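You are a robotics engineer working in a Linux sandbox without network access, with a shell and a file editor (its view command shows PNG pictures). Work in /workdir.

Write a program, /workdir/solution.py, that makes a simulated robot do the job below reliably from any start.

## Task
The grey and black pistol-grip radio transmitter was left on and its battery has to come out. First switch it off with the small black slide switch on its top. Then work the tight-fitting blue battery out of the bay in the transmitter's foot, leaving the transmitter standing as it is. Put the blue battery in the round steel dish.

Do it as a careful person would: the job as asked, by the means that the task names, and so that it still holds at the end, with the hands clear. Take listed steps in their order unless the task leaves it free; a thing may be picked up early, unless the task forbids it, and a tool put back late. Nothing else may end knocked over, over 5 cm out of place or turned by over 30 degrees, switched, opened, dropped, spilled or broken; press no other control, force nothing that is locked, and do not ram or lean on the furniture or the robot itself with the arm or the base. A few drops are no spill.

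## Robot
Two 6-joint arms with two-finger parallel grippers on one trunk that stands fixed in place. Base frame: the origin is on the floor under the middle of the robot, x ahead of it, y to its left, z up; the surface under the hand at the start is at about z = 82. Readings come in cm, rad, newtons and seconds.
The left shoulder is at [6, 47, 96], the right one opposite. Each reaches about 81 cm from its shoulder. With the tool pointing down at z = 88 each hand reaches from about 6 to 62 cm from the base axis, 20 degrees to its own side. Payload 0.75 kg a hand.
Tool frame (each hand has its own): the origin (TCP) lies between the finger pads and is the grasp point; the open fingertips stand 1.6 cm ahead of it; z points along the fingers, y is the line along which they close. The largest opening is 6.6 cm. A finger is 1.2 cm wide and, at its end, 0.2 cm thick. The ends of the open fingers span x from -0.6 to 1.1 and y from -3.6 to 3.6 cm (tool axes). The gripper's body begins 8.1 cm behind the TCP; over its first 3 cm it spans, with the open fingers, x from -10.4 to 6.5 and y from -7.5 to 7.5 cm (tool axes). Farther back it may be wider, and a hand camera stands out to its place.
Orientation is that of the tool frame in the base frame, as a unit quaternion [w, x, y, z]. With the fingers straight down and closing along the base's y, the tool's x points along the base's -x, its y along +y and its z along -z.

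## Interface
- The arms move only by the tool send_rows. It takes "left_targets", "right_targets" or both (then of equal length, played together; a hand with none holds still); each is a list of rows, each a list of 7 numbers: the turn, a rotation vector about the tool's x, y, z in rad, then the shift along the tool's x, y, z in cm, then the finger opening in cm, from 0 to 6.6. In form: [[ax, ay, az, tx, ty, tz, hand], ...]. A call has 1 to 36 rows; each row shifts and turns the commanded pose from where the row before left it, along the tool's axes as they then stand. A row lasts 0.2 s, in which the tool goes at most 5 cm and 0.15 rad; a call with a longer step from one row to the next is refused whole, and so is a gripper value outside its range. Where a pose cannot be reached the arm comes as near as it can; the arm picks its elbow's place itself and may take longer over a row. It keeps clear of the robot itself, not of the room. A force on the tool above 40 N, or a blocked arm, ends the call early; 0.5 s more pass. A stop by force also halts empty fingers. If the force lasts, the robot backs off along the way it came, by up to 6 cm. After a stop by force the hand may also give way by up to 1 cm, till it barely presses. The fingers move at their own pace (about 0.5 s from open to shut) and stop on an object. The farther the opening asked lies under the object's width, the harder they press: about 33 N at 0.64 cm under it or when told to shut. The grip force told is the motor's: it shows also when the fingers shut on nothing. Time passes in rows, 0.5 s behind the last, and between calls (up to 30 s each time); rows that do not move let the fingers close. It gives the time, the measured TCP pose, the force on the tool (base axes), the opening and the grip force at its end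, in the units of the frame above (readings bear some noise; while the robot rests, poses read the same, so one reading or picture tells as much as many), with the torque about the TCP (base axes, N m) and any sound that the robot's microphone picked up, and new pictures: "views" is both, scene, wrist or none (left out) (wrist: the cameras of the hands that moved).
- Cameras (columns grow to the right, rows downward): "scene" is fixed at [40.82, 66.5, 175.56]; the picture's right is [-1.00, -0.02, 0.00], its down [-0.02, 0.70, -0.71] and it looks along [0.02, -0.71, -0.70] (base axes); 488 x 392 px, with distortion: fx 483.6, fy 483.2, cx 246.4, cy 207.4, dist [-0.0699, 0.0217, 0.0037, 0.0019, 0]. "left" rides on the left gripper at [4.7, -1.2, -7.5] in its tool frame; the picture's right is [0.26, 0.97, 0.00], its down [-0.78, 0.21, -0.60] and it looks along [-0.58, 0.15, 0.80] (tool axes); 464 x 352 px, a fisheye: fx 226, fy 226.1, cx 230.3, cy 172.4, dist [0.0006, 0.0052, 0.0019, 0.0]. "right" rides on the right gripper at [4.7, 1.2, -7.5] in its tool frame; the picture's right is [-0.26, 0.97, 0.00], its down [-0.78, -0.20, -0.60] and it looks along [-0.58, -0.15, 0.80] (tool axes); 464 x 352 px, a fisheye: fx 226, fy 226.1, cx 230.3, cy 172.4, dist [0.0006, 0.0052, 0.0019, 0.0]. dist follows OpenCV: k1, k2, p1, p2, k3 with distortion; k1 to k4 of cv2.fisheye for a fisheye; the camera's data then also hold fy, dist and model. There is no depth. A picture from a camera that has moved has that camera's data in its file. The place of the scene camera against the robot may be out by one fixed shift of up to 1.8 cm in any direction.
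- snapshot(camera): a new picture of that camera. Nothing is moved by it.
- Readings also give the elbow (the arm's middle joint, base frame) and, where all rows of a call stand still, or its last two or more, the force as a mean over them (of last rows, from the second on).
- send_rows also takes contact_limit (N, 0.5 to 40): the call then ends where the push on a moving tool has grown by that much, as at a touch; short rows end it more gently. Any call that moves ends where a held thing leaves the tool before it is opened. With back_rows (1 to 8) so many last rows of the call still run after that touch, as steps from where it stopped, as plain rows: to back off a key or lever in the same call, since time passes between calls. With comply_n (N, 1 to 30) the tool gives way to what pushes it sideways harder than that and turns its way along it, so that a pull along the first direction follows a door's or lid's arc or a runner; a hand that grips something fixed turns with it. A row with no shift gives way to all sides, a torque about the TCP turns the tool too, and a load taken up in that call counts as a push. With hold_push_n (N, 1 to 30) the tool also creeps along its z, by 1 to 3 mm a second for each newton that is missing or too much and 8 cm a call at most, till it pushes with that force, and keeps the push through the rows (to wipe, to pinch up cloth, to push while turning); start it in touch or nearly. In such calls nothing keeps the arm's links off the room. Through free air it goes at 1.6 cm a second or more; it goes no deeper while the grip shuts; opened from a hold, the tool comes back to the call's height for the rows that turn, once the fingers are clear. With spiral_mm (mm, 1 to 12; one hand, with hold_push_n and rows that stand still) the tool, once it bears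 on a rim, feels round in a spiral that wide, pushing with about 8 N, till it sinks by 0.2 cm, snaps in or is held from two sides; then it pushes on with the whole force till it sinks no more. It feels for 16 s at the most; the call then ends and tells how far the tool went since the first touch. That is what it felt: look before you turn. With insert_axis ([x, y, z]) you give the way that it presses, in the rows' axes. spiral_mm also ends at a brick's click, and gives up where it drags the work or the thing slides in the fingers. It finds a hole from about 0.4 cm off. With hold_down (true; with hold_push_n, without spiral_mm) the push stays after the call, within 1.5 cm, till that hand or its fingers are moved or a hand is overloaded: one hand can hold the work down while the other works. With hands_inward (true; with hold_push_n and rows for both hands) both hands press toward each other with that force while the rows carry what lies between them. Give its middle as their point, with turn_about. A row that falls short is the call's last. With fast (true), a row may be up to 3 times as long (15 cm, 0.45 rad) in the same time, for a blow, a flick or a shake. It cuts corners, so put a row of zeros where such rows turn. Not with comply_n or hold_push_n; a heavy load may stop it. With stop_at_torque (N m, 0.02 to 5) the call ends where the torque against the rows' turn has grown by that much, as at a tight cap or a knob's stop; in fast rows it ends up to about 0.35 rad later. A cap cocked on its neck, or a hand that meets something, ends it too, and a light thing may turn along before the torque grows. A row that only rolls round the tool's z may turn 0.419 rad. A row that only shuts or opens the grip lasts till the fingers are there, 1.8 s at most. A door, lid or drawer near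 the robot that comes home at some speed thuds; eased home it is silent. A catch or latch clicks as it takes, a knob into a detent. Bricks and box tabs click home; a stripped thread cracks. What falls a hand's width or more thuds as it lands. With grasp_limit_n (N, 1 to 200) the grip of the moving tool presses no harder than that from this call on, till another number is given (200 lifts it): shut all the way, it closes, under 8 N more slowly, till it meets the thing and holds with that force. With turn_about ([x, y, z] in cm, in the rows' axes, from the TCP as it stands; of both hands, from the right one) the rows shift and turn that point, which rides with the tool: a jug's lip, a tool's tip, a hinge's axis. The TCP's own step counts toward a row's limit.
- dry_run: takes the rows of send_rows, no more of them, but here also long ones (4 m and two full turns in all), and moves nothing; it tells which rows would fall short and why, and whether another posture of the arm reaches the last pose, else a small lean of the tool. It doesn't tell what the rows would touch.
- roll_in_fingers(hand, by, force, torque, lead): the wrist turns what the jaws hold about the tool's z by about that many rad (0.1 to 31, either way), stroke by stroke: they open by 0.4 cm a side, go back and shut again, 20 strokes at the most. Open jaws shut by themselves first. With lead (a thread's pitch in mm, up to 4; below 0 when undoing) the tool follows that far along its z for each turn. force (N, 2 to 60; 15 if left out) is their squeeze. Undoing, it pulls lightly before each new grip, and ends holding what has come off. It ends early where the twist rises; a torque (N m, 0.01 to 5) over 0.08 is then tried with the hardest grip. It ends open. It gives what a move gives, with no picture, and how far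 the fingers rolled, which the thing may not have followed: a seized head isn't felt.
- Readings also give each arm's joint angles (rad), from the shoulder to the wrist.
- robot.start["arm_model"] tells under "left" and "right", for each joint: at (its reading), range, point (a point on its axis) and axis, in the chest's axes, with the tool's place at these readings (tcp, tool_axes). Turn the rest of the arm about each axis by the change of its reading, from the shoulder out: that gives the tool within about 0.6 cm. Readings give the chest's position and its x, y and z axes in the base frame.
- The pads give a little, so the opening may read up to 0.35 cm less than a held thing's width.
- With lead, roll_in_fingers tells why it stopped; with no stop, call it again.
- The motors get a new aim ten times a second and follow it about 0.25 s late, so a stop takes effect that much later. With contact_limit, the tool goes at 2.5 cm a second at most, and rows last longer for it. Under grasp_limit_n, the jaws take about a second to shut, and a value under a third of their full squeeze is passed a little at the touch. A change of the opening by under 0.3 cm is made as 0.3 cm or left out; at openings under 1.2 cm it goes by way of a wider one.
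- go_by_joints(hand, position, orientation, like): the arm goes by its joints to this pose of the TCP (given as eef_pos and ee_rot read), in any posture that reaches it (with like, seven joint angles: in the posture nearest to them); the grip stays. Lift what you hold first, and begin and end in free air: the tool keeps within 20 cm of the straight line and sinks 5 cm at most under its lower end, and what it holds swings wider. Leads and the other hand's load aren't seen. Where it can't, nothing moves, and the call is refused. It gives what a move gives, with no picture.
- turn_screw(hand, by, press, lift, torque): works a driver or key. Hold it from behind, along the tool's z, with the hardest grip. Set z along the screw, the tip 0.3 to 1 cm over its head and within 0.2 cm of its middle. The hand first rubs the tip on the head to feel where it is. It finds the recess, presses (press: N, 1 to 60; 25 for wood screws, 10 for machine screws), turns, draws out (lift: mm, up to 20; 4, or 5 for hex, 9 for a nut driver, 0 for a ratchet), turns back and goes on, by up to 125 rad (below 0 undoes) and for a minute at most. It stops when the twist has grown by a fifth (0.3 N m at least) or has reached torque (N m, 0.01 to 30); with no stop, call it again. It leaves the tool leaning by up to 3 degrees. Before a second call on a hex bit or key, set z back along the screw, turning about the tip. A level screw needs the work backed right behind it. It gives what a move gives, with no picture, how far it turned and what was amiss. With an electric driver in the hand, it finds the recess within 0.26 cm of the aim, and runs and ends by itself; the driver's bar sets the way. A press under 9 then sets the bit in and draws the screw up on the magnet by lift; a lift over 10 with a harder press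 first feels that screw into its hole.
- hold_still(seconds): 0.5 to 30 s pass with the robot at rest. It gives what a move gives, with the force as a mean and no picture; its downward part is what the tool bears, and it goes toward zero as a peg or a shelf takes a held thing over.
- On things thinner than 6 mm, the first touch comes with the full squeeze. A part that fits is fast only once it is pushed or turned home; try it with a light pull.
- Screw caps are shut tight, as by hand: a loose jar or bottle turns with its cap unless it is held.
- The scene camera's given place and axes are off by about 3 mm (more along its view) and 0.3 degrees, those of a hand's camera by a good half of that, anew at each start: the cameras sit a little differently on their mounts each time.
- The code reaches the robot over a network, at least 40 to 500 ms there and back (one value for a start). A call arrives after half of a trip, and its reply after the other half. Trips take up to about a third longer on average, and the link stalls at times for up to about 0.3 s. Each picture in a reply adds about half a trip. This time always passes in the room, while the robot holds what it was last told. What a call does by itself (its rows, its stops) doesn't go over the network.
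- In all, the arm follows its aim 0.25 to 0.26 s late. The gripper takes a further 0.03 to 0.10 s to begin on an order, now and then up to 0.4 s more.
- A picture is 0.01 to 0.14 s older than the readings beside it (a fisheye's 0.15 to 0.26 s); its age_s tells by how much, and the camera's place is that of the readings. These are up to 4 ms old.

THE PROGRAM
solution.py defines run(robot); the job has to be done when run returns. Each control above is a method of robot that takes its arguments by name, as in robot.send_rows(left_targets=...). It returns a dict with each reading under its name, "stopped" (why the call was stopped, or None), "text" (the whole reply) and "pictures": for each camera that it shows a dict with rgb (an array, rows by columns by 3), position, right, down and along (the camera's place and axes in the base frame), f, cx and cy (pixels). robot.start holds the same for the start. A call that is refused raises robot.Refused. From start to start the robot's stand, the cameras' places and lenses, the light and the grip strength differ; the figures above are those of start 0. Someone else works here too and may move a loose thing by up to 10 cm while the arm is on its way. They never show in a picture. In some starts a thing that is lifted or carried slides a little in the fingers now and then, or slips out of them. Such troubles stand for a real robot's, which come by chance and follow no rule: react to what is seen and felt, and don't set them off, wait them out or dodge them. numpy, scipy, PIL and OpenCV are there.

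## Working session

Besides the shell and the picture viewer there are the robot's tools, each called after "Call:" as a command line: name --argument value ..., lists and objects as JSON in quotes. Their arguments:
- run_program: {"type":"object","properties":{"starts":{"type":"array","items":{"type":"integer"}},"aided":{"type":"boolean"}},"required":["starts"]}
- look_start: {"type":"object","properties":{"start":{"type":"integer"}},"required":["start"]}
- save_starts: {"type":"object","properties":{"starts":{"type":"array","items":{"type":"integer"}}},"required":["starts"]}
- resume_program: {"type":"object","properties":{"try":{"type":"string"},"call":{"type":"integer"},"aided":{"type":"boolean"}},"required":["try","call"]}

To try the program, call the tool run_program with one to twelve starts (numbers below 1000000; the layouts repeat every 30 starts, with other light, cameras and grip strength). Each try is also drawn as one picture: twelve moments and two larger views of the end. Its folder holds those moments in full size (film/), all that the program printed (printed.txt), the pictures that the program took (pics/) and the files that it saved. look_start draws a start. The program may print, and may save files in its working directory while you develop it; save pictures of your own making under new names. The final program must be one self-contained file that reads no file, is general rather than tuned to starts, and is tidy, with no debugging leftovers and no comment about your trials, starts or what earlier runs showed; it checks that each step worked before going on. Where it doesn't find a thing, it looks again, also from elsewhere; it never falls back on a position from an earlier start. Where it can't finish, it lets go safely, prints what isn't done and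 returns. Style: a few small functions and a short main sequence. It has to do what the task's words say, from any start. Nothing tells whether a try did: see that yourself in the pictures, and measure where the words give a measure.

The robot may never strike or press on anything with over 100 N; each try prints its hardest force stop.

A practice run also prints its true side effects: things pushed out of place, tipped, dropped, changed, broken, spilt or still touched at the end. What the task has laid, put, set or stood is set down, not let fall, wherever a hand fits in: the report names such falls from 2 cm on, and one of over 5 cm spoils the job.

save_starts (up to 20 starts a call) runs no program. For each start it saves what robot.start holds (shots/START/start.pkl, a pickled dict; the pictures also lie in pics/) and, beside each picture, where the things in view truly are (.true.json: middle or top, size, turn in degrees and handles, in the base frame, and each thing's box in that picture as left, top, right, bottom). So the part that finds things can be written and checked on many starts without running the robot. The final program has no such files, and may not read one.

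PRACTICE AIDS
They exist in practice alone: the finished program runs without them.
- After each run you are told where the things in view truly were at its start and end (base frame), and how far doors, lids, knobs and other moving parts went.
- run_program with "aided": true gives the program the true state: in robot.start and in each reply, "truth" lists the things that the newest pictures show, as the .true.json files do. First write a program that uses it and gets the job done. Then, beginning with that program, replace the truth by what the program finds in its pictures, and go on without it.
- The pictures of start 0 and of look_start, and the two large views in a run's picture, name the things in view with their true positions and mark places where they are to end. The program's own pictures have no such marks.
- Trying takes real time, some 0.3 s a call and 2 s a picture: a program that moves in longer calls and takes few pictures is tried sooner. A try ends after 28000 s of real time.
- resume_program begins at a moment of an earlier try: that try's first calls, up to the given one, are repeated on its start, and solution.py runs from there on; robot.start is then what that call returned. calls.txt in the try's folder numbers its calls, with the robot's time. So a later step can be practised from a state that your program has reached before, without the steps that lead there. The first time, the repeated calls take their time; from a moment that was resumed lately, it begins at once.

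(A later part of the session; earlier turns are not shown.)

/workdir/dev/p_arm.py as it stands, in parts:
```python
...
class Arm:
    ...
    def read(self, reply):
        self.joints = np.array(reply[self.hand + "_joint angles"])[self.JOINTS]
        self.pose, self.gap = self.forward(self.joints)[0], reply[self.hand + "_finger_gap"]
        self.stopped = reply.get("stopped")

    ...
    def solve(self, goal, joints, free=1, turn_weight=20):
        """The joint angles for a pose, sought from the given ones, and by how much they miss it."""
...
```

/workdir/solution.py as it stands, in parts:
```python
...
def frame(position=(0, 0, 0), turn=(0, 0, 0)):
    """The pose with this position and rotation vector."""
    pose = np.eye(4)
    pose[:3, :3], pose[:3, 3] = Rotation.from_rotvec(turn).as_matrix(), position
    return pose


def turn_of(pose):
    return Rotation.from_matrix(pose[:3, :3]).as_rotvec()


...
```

```bash
cd /workdir && sed -n 330,860p solution.py
```

```text
        return min(found, key=lambda f: 10 * f[1] + 10 * (f[0][4] < 0) + abs(f[0] - self.joints).sum())

    def command(self, control, aim, may_stop=False, **arguments):
        """Give the robot an order that ends at the joint angles aim."""
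        try:
            self.read(control(**arguments))
        except self.robot.Refused as refusal:
            raise Failed(f"a move was refused ({refusal})")
        self.aim, self.side = (self.joints, np.zeros(6)) if self.stopped else (aim, self.side)
        if self.stopped and not may_stop:
            raise Failed(f"a move was stopped ({self.stopped})")

    def travel(self, goal):
        """A long move through free air."""
        joints = self.posture(goal)[0]
        pose = self.forward(joints)[0]
        turn = np.roll(Rotation.from_matrix(pose[:3, :3]).as_quat(), 1)
        self.side = np.where(abs(joints - self.aim) > self.DEAD_BAND, np.sign(joints - self.aim), self.side)
        self.command(self.robot.go_by_joints, joints, hand=self.hand, position=pose[:3, 3].tolist(),
                     orientation=turn.tolist(), like=np.insert(joints, 2, 0).tolist())

    def send(self, aims, **options):
        poses = [self.forward(aim)[0] for aim in [self.aim, *aims]]
        steps = [inv(before) @ after for before, after in zip(poses, poses[1:])]
        rows = [np.r_[turn_of(step), step[:3, 3], self.opening].tolist() for step in steps]
        self.command(self.robot.send_rows, aims[-1], **{self.hand + "_targets": rows}, **options)

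    def move(self, goal, pace=1.0, free=1, turn_weight=20, **options):
        """A straight move, pace cm a row. A joint that turns back is first taken across its dead band."""
        way = inv(self.pose) @ goal
        count = min(int(max(norm(way[:3, 3]) / pace, norm(turn_of(way)) / .06)) + 1, 36)
        joints, aims = self.joints, [self.aim]
        for share in np.arange(1, count + 1) / count:
            after = self.solve(self.pose @ frame(way[:3, 3] * share, turn_of(way) * share), joints, free, turn_weight)[0]
            side = np.where(abs(after - joints) > .002 / count, np.sign(after - joints), self.side)
            aims.append(aims[-1] + after - joints + self.DEAD_BAND * (side - self.side) / 2)
            joints, self.side = after, side
        self.send(aims[1:], **options)

    def reach(self, goal, within=.15, **options):
        """Move, then trim what is left with the joints that stick least."""
        self.move(goal, **options)
        for _ in range(5):
            lag = (self.forward(self.aim)[0] - self.pose)[:3, 3]
            if lag[2] < -1.2 or norm(lag[:2]) > 1.6:
                raise Failed("the hand has met something")
            miss = norm(goal[:3, 3] - self.pose[:3, 3])
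            if miss < within:
                break
            self.move(goal) if miss > .7 else self.move(goal, free=self.WRIST, turn_weight=4)

    def grip(self, opening, force=200):
        self.opening = opening
        self.send([self.aim] * 3, grasp_limit_n=force)
        return self.gap

    def is_holding(self):
        """Whether the fingers are shut on something of the battery's height, width or length."""
        return self.opening == 0 and any(-.45 < self.gap - size < .3 for size in (1.4, 2.1, 5.2))

    def look(self):
        """A picture by the hand's camera, with the camera's pose and the fingers that cover part of it."""
        self.read(self.robot.hold_still(seconds=.5))
        picture = self.robot.snapshot(camera=self.hand)["pictures"][self.hand]
        covers = list(fingers(self.gap - .2, FINGER_BULK).values())
        if self.is_holding():
            covers.append(prism([(-.5, -2), (3, -2), (3, 0), (2, 3.9), (-.5, 3.9)], -self.gap / 2, self.gap / 2))
        covers = [apply(inv(self.mount), part) for part in covers]
        self.picture = dict(picture, pose=self.pose @ self.mount, covers=covers)
        return self.picture


# ---------------------------------------------------------------- finding things

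def best(found):
    """Of pairs of match and pose, the one that matches best."""
    return max(found, key=lambda item: item[0], default=(0, None))


def scene_picture(robot):
    picture = robot.snapshot(camera="scene")["pictures"]["scene"]
    return dict(picture, pose=camera_pose(picture), covers=[])


def blue_mask(picture):
    """Which pixels have the battery's colour."""
    colour = cv2.GaussianBlur(picture["rgb"].astype(np.float32), (0, 0), .8) + 8
    tint = np.median(np.log(colour / colour[..., 1:2]).reshape(-1, 3), axis=0)
    red, green, blue = np.moveaxis(np.log(colour) - tint, 2, 0)
    mask = (blue - red > .35) & (blue - green > .17) & (colour[..., 2] > 45)
    return cv2.morphologyEx(mask.astype(np.uint8), cv2.MORPH_CLOSE, np.ones((3, 3)))


def blue_spots(picture):
    """Direction and solid angle of each blue patch."""
    _, _, stats, middles = cv2.connectedComponentsWithStats(blue_mask(picture))
    return [(sight(picture, middle), area / picture["f"] ** 2)
            for middle, area in zip(middles[1:], stats[1:, cv2.CC_STAT_AREA]) if area >= 6]


def battery_places(picture, surface, height, radius):
    """Where blue patches of the battery's size lie at this height over a pose, within radius of it."""
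    eye, middle, up, places = picture["pose"][:3, 3], apply(surface, (0, 0, height)), surface[:3, 2], []
    for direction, angle in blue_spots(picture):
        distance = (middle - eye) @ up / min(direction @ up, -1e-3)
        if .5 < angle * distance ** 2 < 22 and norm(eye + distance * direction - middle) < radius:
            places.append(eye + distance * direction - height * up)
    return places


def battery_is_in(picture, dish):
    return bool(battery_places(picture, dish, 1.8, 5))


def droop(arm):
    """About how much lower than a level one the held battery hangs, by the hand's last picture."""
    depths = np.arange(0, 2.6, .1)
    probes = [[(2.4 + depth, y, 1) for y in (-.4, 0, .4)] for depth in depths]
    pixels = project(arm.picture, apply(inv(arm.mount), probes)).astype(np.float32)
    return 1.3 * (depths * cv2.remap(blue_mask(arm.picture), pixels, None, cv2.INTER_NEAREST).max(1)).max()


def search_transmitter(picture):
    """The best match and pose among all places and headings that the blue patches allow."""
    return best(fit(picture, TRANSMITTER, frame(place, (0, 0, heading)), [.01, .01, .12, .6, .6, .3])
                for place in battery_places(picture, WORKPLACE, BAY_HEIGHT, 40) for heading in (-.6, -.3, 0, .3, .6))


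def search_battery(picture, near):
    """The best match and pose of the battery lying on the table, flat or on edge, near a pose."""
    return best(fit(picture, model, frame(place, (0, 0, heading)), [.02, .02, .3, .6, .6, .6])
                for place in battery_places(picture, near, 1, 20)
                for model in LYING for heading in np.arange(6) * np.pi / 6)


def knob_position(picture, seen):
    """Where along its slot the switch's dark knob stands: 0.6 is on and -0.6 off."""
    slot = np.linspace(-1.2, 1.2, 25)
    faces = [[(x + dx, .69, z) for dx in (-.4, -.2, 0, .2, .4) for z in (19.5, 19.7, 19.9)] for x in slot]
    pixels = project(picture, apply(inv(picture["pose"]) @ seen, faces)).astype(np.float32)
    return slot[cv2.remap(picture["rgb"], pixels, None, cv2.INTER_LINEAR).mean((1, 2)).argmin()]


def dish_contrast(picture, table, middles):
    """How much brighter than its surroundings the inside of a dish is, for each middle in the table frame."""
    grey = np.log(cv2.GaussianBlur(picture["rgb"].min(2).astype(np.float32), (0, 0), 1) + 20)
    spots = [(x, y, 2.5) for x, y in circle(0, 0, 2, 8) + circle(0, 0, 4, 12) + circle(0, 0, 7.2, 20)]
    points = apply(inv(picture["pose"]) @ table, middles[:, None] + spots)
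    values = cv2.remap(grey, project(picture, points).astype(np.float32), None, cv2.INTER_LINEAR)
    seen = in_view(picture, points.reshape(-1, 3)).reshape(values.shape)
    enough = (seen[:, :20].sum(1) >= 5) & (seen[:, 20:].sum(1) >= 7)
    values = np.where(enough[:, None], np.where(seen, values, np.nan), 0)
    return np.nanmedian(values[:, :20], axis=1) - np.nanpercentile(values[:, 20:], 70, axis=1)


def dish_match(picture, pose):
    """How well (0 to 1) a dish at this pose explains the picture; most of it has to show, and not edge-on."""
    relative = inv(picture["pose"]) @ pose
    if in_view(picture, apply(relative, DISH["opening"])).mean() < .6 or inv(relative)[2, 3] < 4.5:
        return 0
    outline_match = max(points.sum() / max(len(points), 25) for points in part_matches(picture, DISH, pose).values())
    contrast = dish_contrast(picture, pose, np.zeros((1, 3)))[0]
    return outline_match * np.clip(contrast / (.25 if picture["covers"] else .4), 0, 1)


def search_dish(picture, expected=WORKPLACE @ frame((0, 15, 0)), extent=30):
    """The best match and pose of the dish, a bright disc with a rim, within extent of an expected pose."""
    steps, guesses = np.arange(-extent, extent + .1), [expected]
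    tilt, heights = (.03, (0, -1.2, 1.2)) if picture["covers"] else (.003, (0,))
    for height in heights:
        middles = np.array([(x, y, height) for x in steps for y in steps])
        contrast = dish_contrast(picture, expected, middles) * (norm(middles, axis=1) < extent)
        highest = cv2.dilate(contrast.reshape(len(steps), -1), np.ones((3, 3))).ravel()
        peaks = np.flatnonzero((contrast == highest) & (contrast > .1))
        guesses += [expected @ frame(middles[peak]) for peak in peaks[np.argsort(-contrast[peaks])[:5]]]
    poses = [fit(picture, DISH, guess, [tilt] * 3 + [.9, .9, .5], picture["pose"][:3, 3])[1] for guess in guesses]
    return best((dish_match(picture, pose), pose) for pose in poses)


# ---------------------------------------------------------------- looking

def views(arm):
    """Pictures of the table: the scene camera's, then also the hand's from one lookout after another."""
    side = 1 if arm.hand == "left" else -1
    yield scene_picture(arm.robot)
    for x, y, z, heading in ((28, 25, 116, -25), (28, 8, 116, 0), (32, 35, 114, -35)):
        arm.travel(tool((x, side * y, z), side * heading, 68))
        yield scene_picture(arm.robot)
        yield arm.look()


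def find(arm, search, name):
    for picture in views(arm):
        match, pose = search(picture)
        if match > .58:
            return on_table(pose)
    raise Failed(f"the {name} is not to be seen")


def aimed_at_blue(picture, guess, middle):
    """The guess, swung about the camera so that the battery's middle lies on each blue patch near it."""
    eye = picture["pose"][:3, 3]
    expected = unit(apply(guess, middle) - eye)
    return [frame(eye, np.cross(expected, direction)) @ frame(-eye) @ guess
            for direction, _ in blue_spots(picture) if direction @ expected > .95][:4]


def see_transmitter(arm, guess, model=TRANSMITTER, rough=False):
    """Where the hand's camera sees the transmitter, which is expected near guess."""
    picture = arm.look()
    found = [fit(picture, model, guess, [.07] * 3 + [1.2] * 3 if rough else [.025] * 3 + [.4] * 3, arm.pose[:3, 3])]
    if "battery" in model and (rough or found[0][0] < .5):
        for aimed in aimed_at_blue(picture, guess, (0, 0, BAY_HEIGHT)):
            pivot = apply(aimed, (0, 0, BAY_HEIGHT))
            for roll in (0, -.1, .1):
                rolled = frame(pivot, roll * unit(pivot - picture["pose"][:3, 3])) @ frame(-pivot) @ aimed
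                found.append(fit(picture, model, rolled, [.06] * 3 + [.8] * 3, pivot))
    match, pose = best(found)
    if match < (.55 if rough else .42) or norm((pose - guess)[:3, 3]) > (8 if rough else 2.5):
        raise Failed("the transmitter is not where it was expected")
    return pose


def see_battery(arm, guess, rough=False):
    """Where the hand's camera sees the loose battery, which is expected near guess."""
    picture = arm.look()
    turns, spread = ((0, -.5, .5), 1) if rough else ((0,), .5)
    match, pose = best(fit(picture, model, upright(start) @ frame(turn=(0, 0, turn)), [.04, .04, .15] + [spread] * 3)
                       for model in LYING + LEANING for turn in turns
                       for start in [guess, *aimed_at_blue(picture, guess, np.mean(model["battery"], 0))])
    if match < .35 or norm((pose - guess)[:3, 3]) > (5 if rough else 2):
        raise Failed("the battery is not where it was expected")
    return pose


def see_dish(arm, guess):
    """Where the hand's camera sees the dish; the hand rises and draws back if it does not show."""
    for up, back in ((2.5, 1), (1, 5), (3, 2), (0, 0)):
        match, pose = search_dish(arm.look(), guess, 13)
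        if match > .5:
            return pose
        arm.move(frame((0, 0, up)) @ arm.pose @ frame((0, 0, -back)))
    raise Failed("the dish is not to be seen")


# ---------------------------------------------------------------- moves

def close_in(arm, see, seen, goal, offsets):
    """Bring the tool to a goal in a seen thing's frame by way of the offsets, looking after every move."""
    for offset in offsets:
        target, allowed = frame(offset) @ goal, max(.35, .2 * norm(offset))
        for _ in range(4):
            arm.reach(seen @ target, within=allowed / 2.5)
            seen = see(arm, seen)
            miss = norm(((inv(seen) @ arm.pose)[:3, 3] - target[:3, 3]) * [1, 1, 2])
            if miss < allowed:
                break
        if miss > 2.5 * allowed:
            raise Failed("the hand does not get there")
    return seen


def draw_back(arm, goal, pace=1.0):
    """Draw the hand back to a goal; at long reach the joints' friction alone may stop that on the way."""
    for _ in range(4):
        arm.move(goal, pace=pace, may_stop=True)
        if not arm.stopped:
            return
    raise Failed("the hand is held fast")


def let_go(arm):
    """Set down what the fingers carry, open them and draw the hand back."""
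    if arm.is_holding():
        arm.move(frame((0, 0, -.5)) @ arm.pose, may_stop=True)
        arm.move(frame((0, 0, -14)) @ arm.pose, pace=.4, contact_limit=12, may_stop=True)
    arm.grip(np.clip(arm.gap + 2.4, 4.4, 6.6))
    draw_back(arm, arm.pose @ frame((0, 0, -9)), pace=1.5)
    arm.grip(6.6)


def go_home(arm):
    if arm.opening == 0:
        let_go(arm)
    if arm.pose[2, 3] < TABLE_Z + 20:
        arm.move(frame((0, 0, 10)) @ arm.pose @ frame((0, 0, -5)), pace=2)
    arm.travel(arm.home)


def retry(step, arm, *arguments):
    """Do a step; if it goes wrong, draw the hand back and begin it anew."""
    for _ in range(7):
        try:
            return step(arm, *arguments)
        except Failed as trouble:
            print(f"{step.__name__}: {trouble}")
            let_go(arm)
    raise Failed(f"{step.__name__} failed again and again")


# ---------------------------------------------------------------- the steps

# Tool poses in the transmitter's frame.
HOLD = tool((4.45, -.7, 8.5), 90, 13, -7)
PINCH = tool((-1.05, 1.19, 19.66), -90, 25, 202)
FRONT_CLEAR = tool((-16, 14, 22), 0, 30)
CARRY_HEIGHT = 6.6


def hold_transmitter(arm):
    """Take the transmitter by its grip, below the trigger and the wheel; gives its pose."""
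    place = find(arm, search_transmitter, "transmitter")
    arm.travel(place @ tool((-4, -24, 20), 75, 25))
    match, newer = search_transmitter(scene_picture(arm.robot))
    place = on_table(newer) if match > .65 else place
    arm.travel(place @ tool((3, -13, 13), 90, 20))
    seen = see_transmitter(arm, place, rough=True)
    seen = close_in(arm, see_transmitter, seen, HOLD, [(0, -7, 2), (0, -4, .5), (0, 0, 0)])
    if not 3.4 < arm.grip(0, force=25) < 4.7:
        raise Failed("the grip is not between the fingers")
    was_moved = norm((seen - place)[:3, 3]) > 5
    return on_table(seen) if was_moved else place


def switch_off(arm, place):
    """Pinch the knob toward the head's front face, which puts no net force on the transmitter."""
    arm.travel(place @ tool((-6, 22, 24), -65, 25))
    arm.travel(place @ tool((-2, 12, 26), -85, 25, 195))
    seen = see_transmitter(arm, place, rough=True)
    seen = close_in(arm, see_transmitter, seen, PINCH, [(0, 5, 4), (0, 1, 2.2), (0, 0, .8), (0, 0, 0)])
    arm.grip(0, force=12)
    arm.grip(6.6)
    arm.reach(seen @ frame((0, 1, 2.5)) @ PINCH, within=.5)
    seen = see_transmitter(arm, seen)
    if knob_position(arm.picture, seen) > -.35:
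        raise Failed("the switch is not off")
    arm.move(seen @ frame((0, 8, 6)) @ PINCH, pace=2)
    arm.travel(place @ tool((-6, 16, 26), -70, 25, 180))


def bay_grasp(arm, seen):
    """The grasp above the bay's walls, turned just so far that the shoulder is off its limit and the elbow bent."""
    for skew in range(0, -11, -2):
        grasp = tool((-.7, 0, 4.65), skew, 25)
        _, shoulder, elbow = arm.solve(seen @ grasp, arm.joints)[0][:3]
        if shoulder < arm.limits[1, 1] - .1 and elbow > .8:
            break
    return grasp


def ease_up(arm, seen, height):
    """Lift the gripped battery in small steps till the tool is this high over the table; gives the transmitter's pose.

    At long reach the joints' friction can read as the force that stops a call. Each step
    therefore stretches the elbow a little, so that its friction offsets the shoulder's.
    """
    outward = unit((arm.pose[:3, 3] - arm.points[0]) * [1, 1, 0])
    for _ in range(12):
        if not arm.is_holding():
            raise Failed("the battery is not between the fingers")
        arm.move(frame(.6 * seen[:3, 2] + .1 * outward) @ arm.pose, pace=.3, may_stop=True)
        seen = see_transmitter(arm, seen, BODY)
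        if (inv(seen) @ arm.pose)[2, 3] > height:
            return seen
    raise Failed("the battery does not come out")


def pull_battery(arm, seen):
    """Grip the battery, ease it up out of the bay and draw it out under the trigger; gives the transmitter's pose."""
    grasp = bay_grasp(arm, seen)
    arm.grip(4.4)
    seen = close_in(arm, see_transmitter, seen, grasp, [(-7, 0, 3), (-3, 0, 1.5), (0, 0, .6), (0, 0, 0)])
    arm.grip(0)
    seen = ease_up(arm, seen, grasp[2, 3] + 1.2)
    draw_back(arm, seen @ frame((-3.5, 0, 1.9)) @ grasp)
    arm.reach(seen @ tool((-8, 0, CARRY_HEIGHT), 0, 30), within=.5)
    seen = see_transmitter(arm, seen, BODY)
    arm.reach(seen @ tool((-8, 7, CARRY_HEIGHT), 0, 30), within=.6)
    return seen


def drag_clear(arm, seen, spot):
    """Draw a battery that leans on the front of the foot away from it, and lay it on the table."""
    grasp = tool((-5.3, apply(inv(seen), spot)[1], 3.9), 0, 30)
    seen = close_in(arm, see_transmitter, seen, grasp, [(-3, 0, 2), (0, 0, 0)])
    arm.grip(0, force=12)
    arm.move(seen @ frame((-4, 0, .3)) @ grasp)
    let_go(arm)


def find_fallen(arm, place):
    """The poses of the dish and of a battery that has slipped; no battery if that is in the dish."""
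    for picture in views(arm):
        match, dish = search_dish(picture)
        if match > .58 and battery_is_in(picture, dish):
            return dish, None
        if match > .58:
            match, battery = search_battery(picture, place @ frame((-4, 8, 0)))
            if match > .35:
                return on_table(dish), on_table(battery)
    raise Failed("the battery is not to be seen")


def clearance(pose, opening, obstacles):
    """About how far the hand at this pose keeps from convex obstacles."""
    sections = [*np.linspace(FINGER_ENDS[:2], FINGER_ENDS[2:], 5).reshape(-1, 3), *FINGER_BULK[2:]]
    points = apply(pose, np.vstack([*fingers(opening, sections).values(), HAND_BULK]))
    hulls = [ConvexHull(solid).equations for solid in obstacles]
    return min((points @ faces[:, :3].T + faces[:, 3]).max(1).min() for faces in hulls)


def loose_grasp(arm, battery, obstacles):
    """A grasp and opening for a loose battery: well in reach, clear of the obstacles and with the battery in sight."""
    options, corners = [], apply(battery, LYING[0]["battery"])
    for skew, opening, cost in ((0, 4.4, 0), (-25, 6.2, .4), (25, 6.2, .4), (90, 6.6, 1)):
        for heading, dip in itertools.product((skew, skew + 180), (39, 50, 65, 80)):
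            grasp = tool((0, 0, 2.2), heading, dip)
            room, eye = clearance(battery @ grasp, opening, obstacles), (battery @ grasp @ arm.mount)[:3, 3]
            hidden = np.any([is_hidden(solid - eye, corners - eye) for solid in obstacles], axis=0).mean()
            if room > -.3:
                options.append((cost + abs(dip - 46) / 100 - min(room, 2) + 4 * hidden, grasp, opening))
    for _, grasp, opening in sorted(options, key=lambda option: option[0]):
        joints, miss = arm.posture(battery @ grasp)
        if miss < .1 and joints[4] > .35 and abs(joints[:, None] - arm.limits).min() > .07:
            return grasp, opening
    raise Failed("the battery is out of reach")


def go_before_battery(arm, battery, obstacles):
    """Open the fingers before a loose battery; gives its pose as the hand sees it, and the grasp."""
    for _ in range(3):
        grasp, opening = loose_grasp(arm, battery, obstacles)
        for back, up in ((12, 12), (9, 3)):
            arm.travel(battery @ frame((0, 0, up)) @ grasp @ frame((0, 0, -back)))
        seen = see_battery(arm, battery, rough=True)
        turn = turn_of(inv(battery) @ seen)[2]
        if abs(turn) < .22:
            break
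        battery = battery @ frame(turn=(0, 0, turn))
    arm.grip(opening)
    return seen, grasp


def pick_up(arm, place, dish, battery):
    """Take the battery from the table and bring it before the dish."""
    bowl = [(x, y, z) for radius, z in ((4.6, 0), (5.8, 2.5)) for x, y in circle(0, 0, radius)]
    seen, grasp = go_before_battery(arm, battery, [apply(dish, bowl)] + [apply(place, part) for part in BODY.values()])
    back, up = -grasp[:3, 2], np.array([0, 0, 1])
    close_in(arm, see_battery, seen, grasp, [5 * back + 2 * up, 2 * back + up, .7 * up, 0 * up])
    arm.grip(0)
    if not arm.is_holding():
        raise Failed("the battery is not between the fingers")
    arm.move(frame(3 * up) @ arm.pose)
    arm.move(frame(4 * up) @ arm.pose @ frame((0, 0, -2)))
    arm.move(over_dish(arm, dish, 8, 10, 55))
    arm.move(over_dish(arm, dish, 8, 7.5, 30))


def over_dish(arm, dish, back, height, dip):
    """A tool pose short of the dish's middle, headed so that the wrist stays bent."""
    x, y, _ = dish[:3, 3] - arm.points[0]
    heading = np.arctan2(y, x) + np.radians(33) - np.arctan2(dish[1, 0], dish[0, 0])
    return dish @ frame(turn=(0, 0, heading)) @ tool((-back, 0, height), 0, dip)


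def carry_to_dish(arm, dish, back, dip):
    """Carry the battery low over the table in short stretches, looking at the dish after each; gives its pose."""
    for _ in range(8):
        if not arm.is_holding():
            raise Failed("the battery has slipped out")
        goal = over_dish(arm, dish, back, CARRY_HEIGHT + droop(arm), dip)
        way = (goal - arm.pose)[:3, 3] * [1, 1, 0]
        arm.reach(frame(-way * max(0, 1 - 6 / norm(way))) @ goal, within=.4)
        before, dish = dish, see_dish(arm, dish)
        if norm(way) < 6 and norm((dish - before)[:3, 3]) < 1:
            return dish
    raise Failed("the hand does not get to the dish")


def put_in_dish(arm, dish):
    """Set the battery down with a light grip, so that it settles flat; steeply if it has turned in the fingers."""
    dish = carry_to_dish(arm, see_dish(arm, dish), 4.5, 30)
    dish = carry_to_dish(arm, dish, 1.5, 39)
    dip = 80 if droop(arm) > .6 else 39
    arm.reach(over_dish(arm, dish, .3, 5.4 + droop(arm), dip), within=.4)
    arm.grip(0, force=10)
    arm.move(over_dish(arm, dish, .3, 2.7, dip), pace=.4)
    arm.grip(min(arm.gap + 1.8, 6.6))
    arm.move(over_dish(arm, dish, 1.7, 7, dip))
    arm.move(over_dish(arm, dish, 5, 10, 39))
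    arm.grip(6.6)
    dish = see_dish(arm, dish)
    if not battery_is_in(arm.picture, dish):
        raise Failed("the battery does not lie in the dish")


def move_battery(arm, place):
    """Take the battery from its bay, or from where it has fallen, and lay it in the dish."""
    arm.travel(place @ FRONT_CLEAR)
    dish = find(arm, search_dish, "dish")
    arm.travel(place @ tool((-12, 0, 11), 0, 28))
    seen = see_transmitter(arm, place, rough=True)
    if battery_places(arm.picture, seen, BAY_HEIGHT, 3.5):
        put_in_dish(arm, pull_battery(arm, seen) @ inv(place) @ dish)
        return
    for spot in battery_places(arm.picture, seen @ frame((-6, 0, 0)), BAY_HEIGHT, 2.8)[:1]:
        drag_clear(arm, seen, spot)
    arm.travel(place @ FRONT_CLEAR)
    dish, battery = find_fallen(arm, place)
    if battery is not None:
        pick_up(arm, place, dish, battery)
        put_in_dish(arm, dish)


def run(robot):
    left, right = Arm(robot, "left"), Arm(robot, "right")
    undone = "the transmitter is not switched off and the battery is still in it"
    try:
        place = retry(hold_transmitter, right)
        retry(switch_off, left, place)
        undone = "the battery is not in the dish"
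        retry(move_battery, left, place)
    except Failed as trouble:
        print(f"Not done: {undone} ({trouble}).")
    for arm in (left, right):
        try:
            go_home(arm)
        except Failed as trouble:
            print(f"The {arm.hand} hand is not back in its place: {trouble}.")
```

```bash
cd /workdir && sed -n 85,115p dev/p_arm.py; cat dev/final.py
```

```text
        self.command(self.robot.go_by_joints, joints, hand=self.hand, position=pose[:3, 3].tolist(),
                     orientation=turn.tolist(), like=np.insert(joints, 2, 0).tolist())

    def send(self, aims, **options):
        poses = [self.forward(aim)[0] for aim in [self.aim, *aims]]
        steps = [inv(before) @ after for before, after in zip(poses, poses[1:])]
        rows = [np.r_[turn_of(step), step[:3, 3], self.opening].tolist() for step in steps]
        self.command(self.robot.send_rows, aims[-1], **{self.hand + "_targets": rows}, **options)

    def move(self, goal, pace=1.0, free=1, turn_weight=20, **options):
        """A straight move, pace cm a row. A joint that turns back is first taken across its dead band."""
        way = inv(self.pose) @ goal
        count = min(int(max(norm(way[:3, 3]) / pace, norm(turn_of(way)) / .06)) + 1, 36)
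        joints, aims = self.joints, [self.aim]
        for share in np.arange(1, count + 1) / count:
            after = self.solve(self.pose @ frame(way[:3, 3] * share, turn_of(way) * share), joints, free, turn_weight)[0]
            side = np.where(abs(after - joints) > .002 / count, np.sign(after - joints), self.side)
            aims.append(aims[-1] + after - joints + self.DEAD_BAND * (side - self.side) / 2)
            joints, self.side = after, side
        self.send(aims[1:], **options)

    def reach(self, goal, within=.15, **options):
        """Move, then trim what is left with the joints that stick least."""
        self.move(goal, **options)
        for _ in range(5):
            lag = (self.forward(self.aim)[0] - self.pose)[:3, 3]
            if lag[2] < -1.2 or norm(lag[:2]) > 1.6:
                raise Failed("the hand has met something")
            miss = norm(goal[:3, 3] - self.pose[:3, 3])
            if miss < within:
                break
import re
s=''.join(open('/workdir/dev/p_%s.py'%n).read() for n in ('geo','arm','find','steps'))
s=''.join(l for l in s.splitlines(True) if not re.match(r'\s*(note|say|truth|hook)\(',l))
open('/workdir/solution.py','w').write(s)
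exec(s,{})
for i,l in enumerate(s.splitlines()):
    if len(l)>120: print('long',i+1,len(l),l)
print(len(s.splitlines()),'lines')
```

```bash
cd /workdir && python3 - <<'E'
p='dev/p_arm.py'
s=open(p).read()
old="            after = self.solve(self.pose @ frame(way[:3, 3] * share, turn_of(way) * share), joints, free, turn_weight)[0]\n"
new="            waypoint = self.pose @ frame(way[:3, 3] * share, turn_of(way) * share)\n            after = self.solve(waypoint, joints, free, turn_weight)[0]\n"
assert s.count(old)==1
open(p,'w').write(s.replace(old,new))
E
python3 dev/final.py && md5sum solution.py && cp solution.py dev/final_A.py && python3 -m pyflakes solution.py 2>&1 | head; grep -nE "open\(|truth|note\(|say\(|hook" solution.py
```

```text
859 lines
ba1360169a411519c31acd317ef74e63  solution.py
python3.13: No module named pyflakes
```

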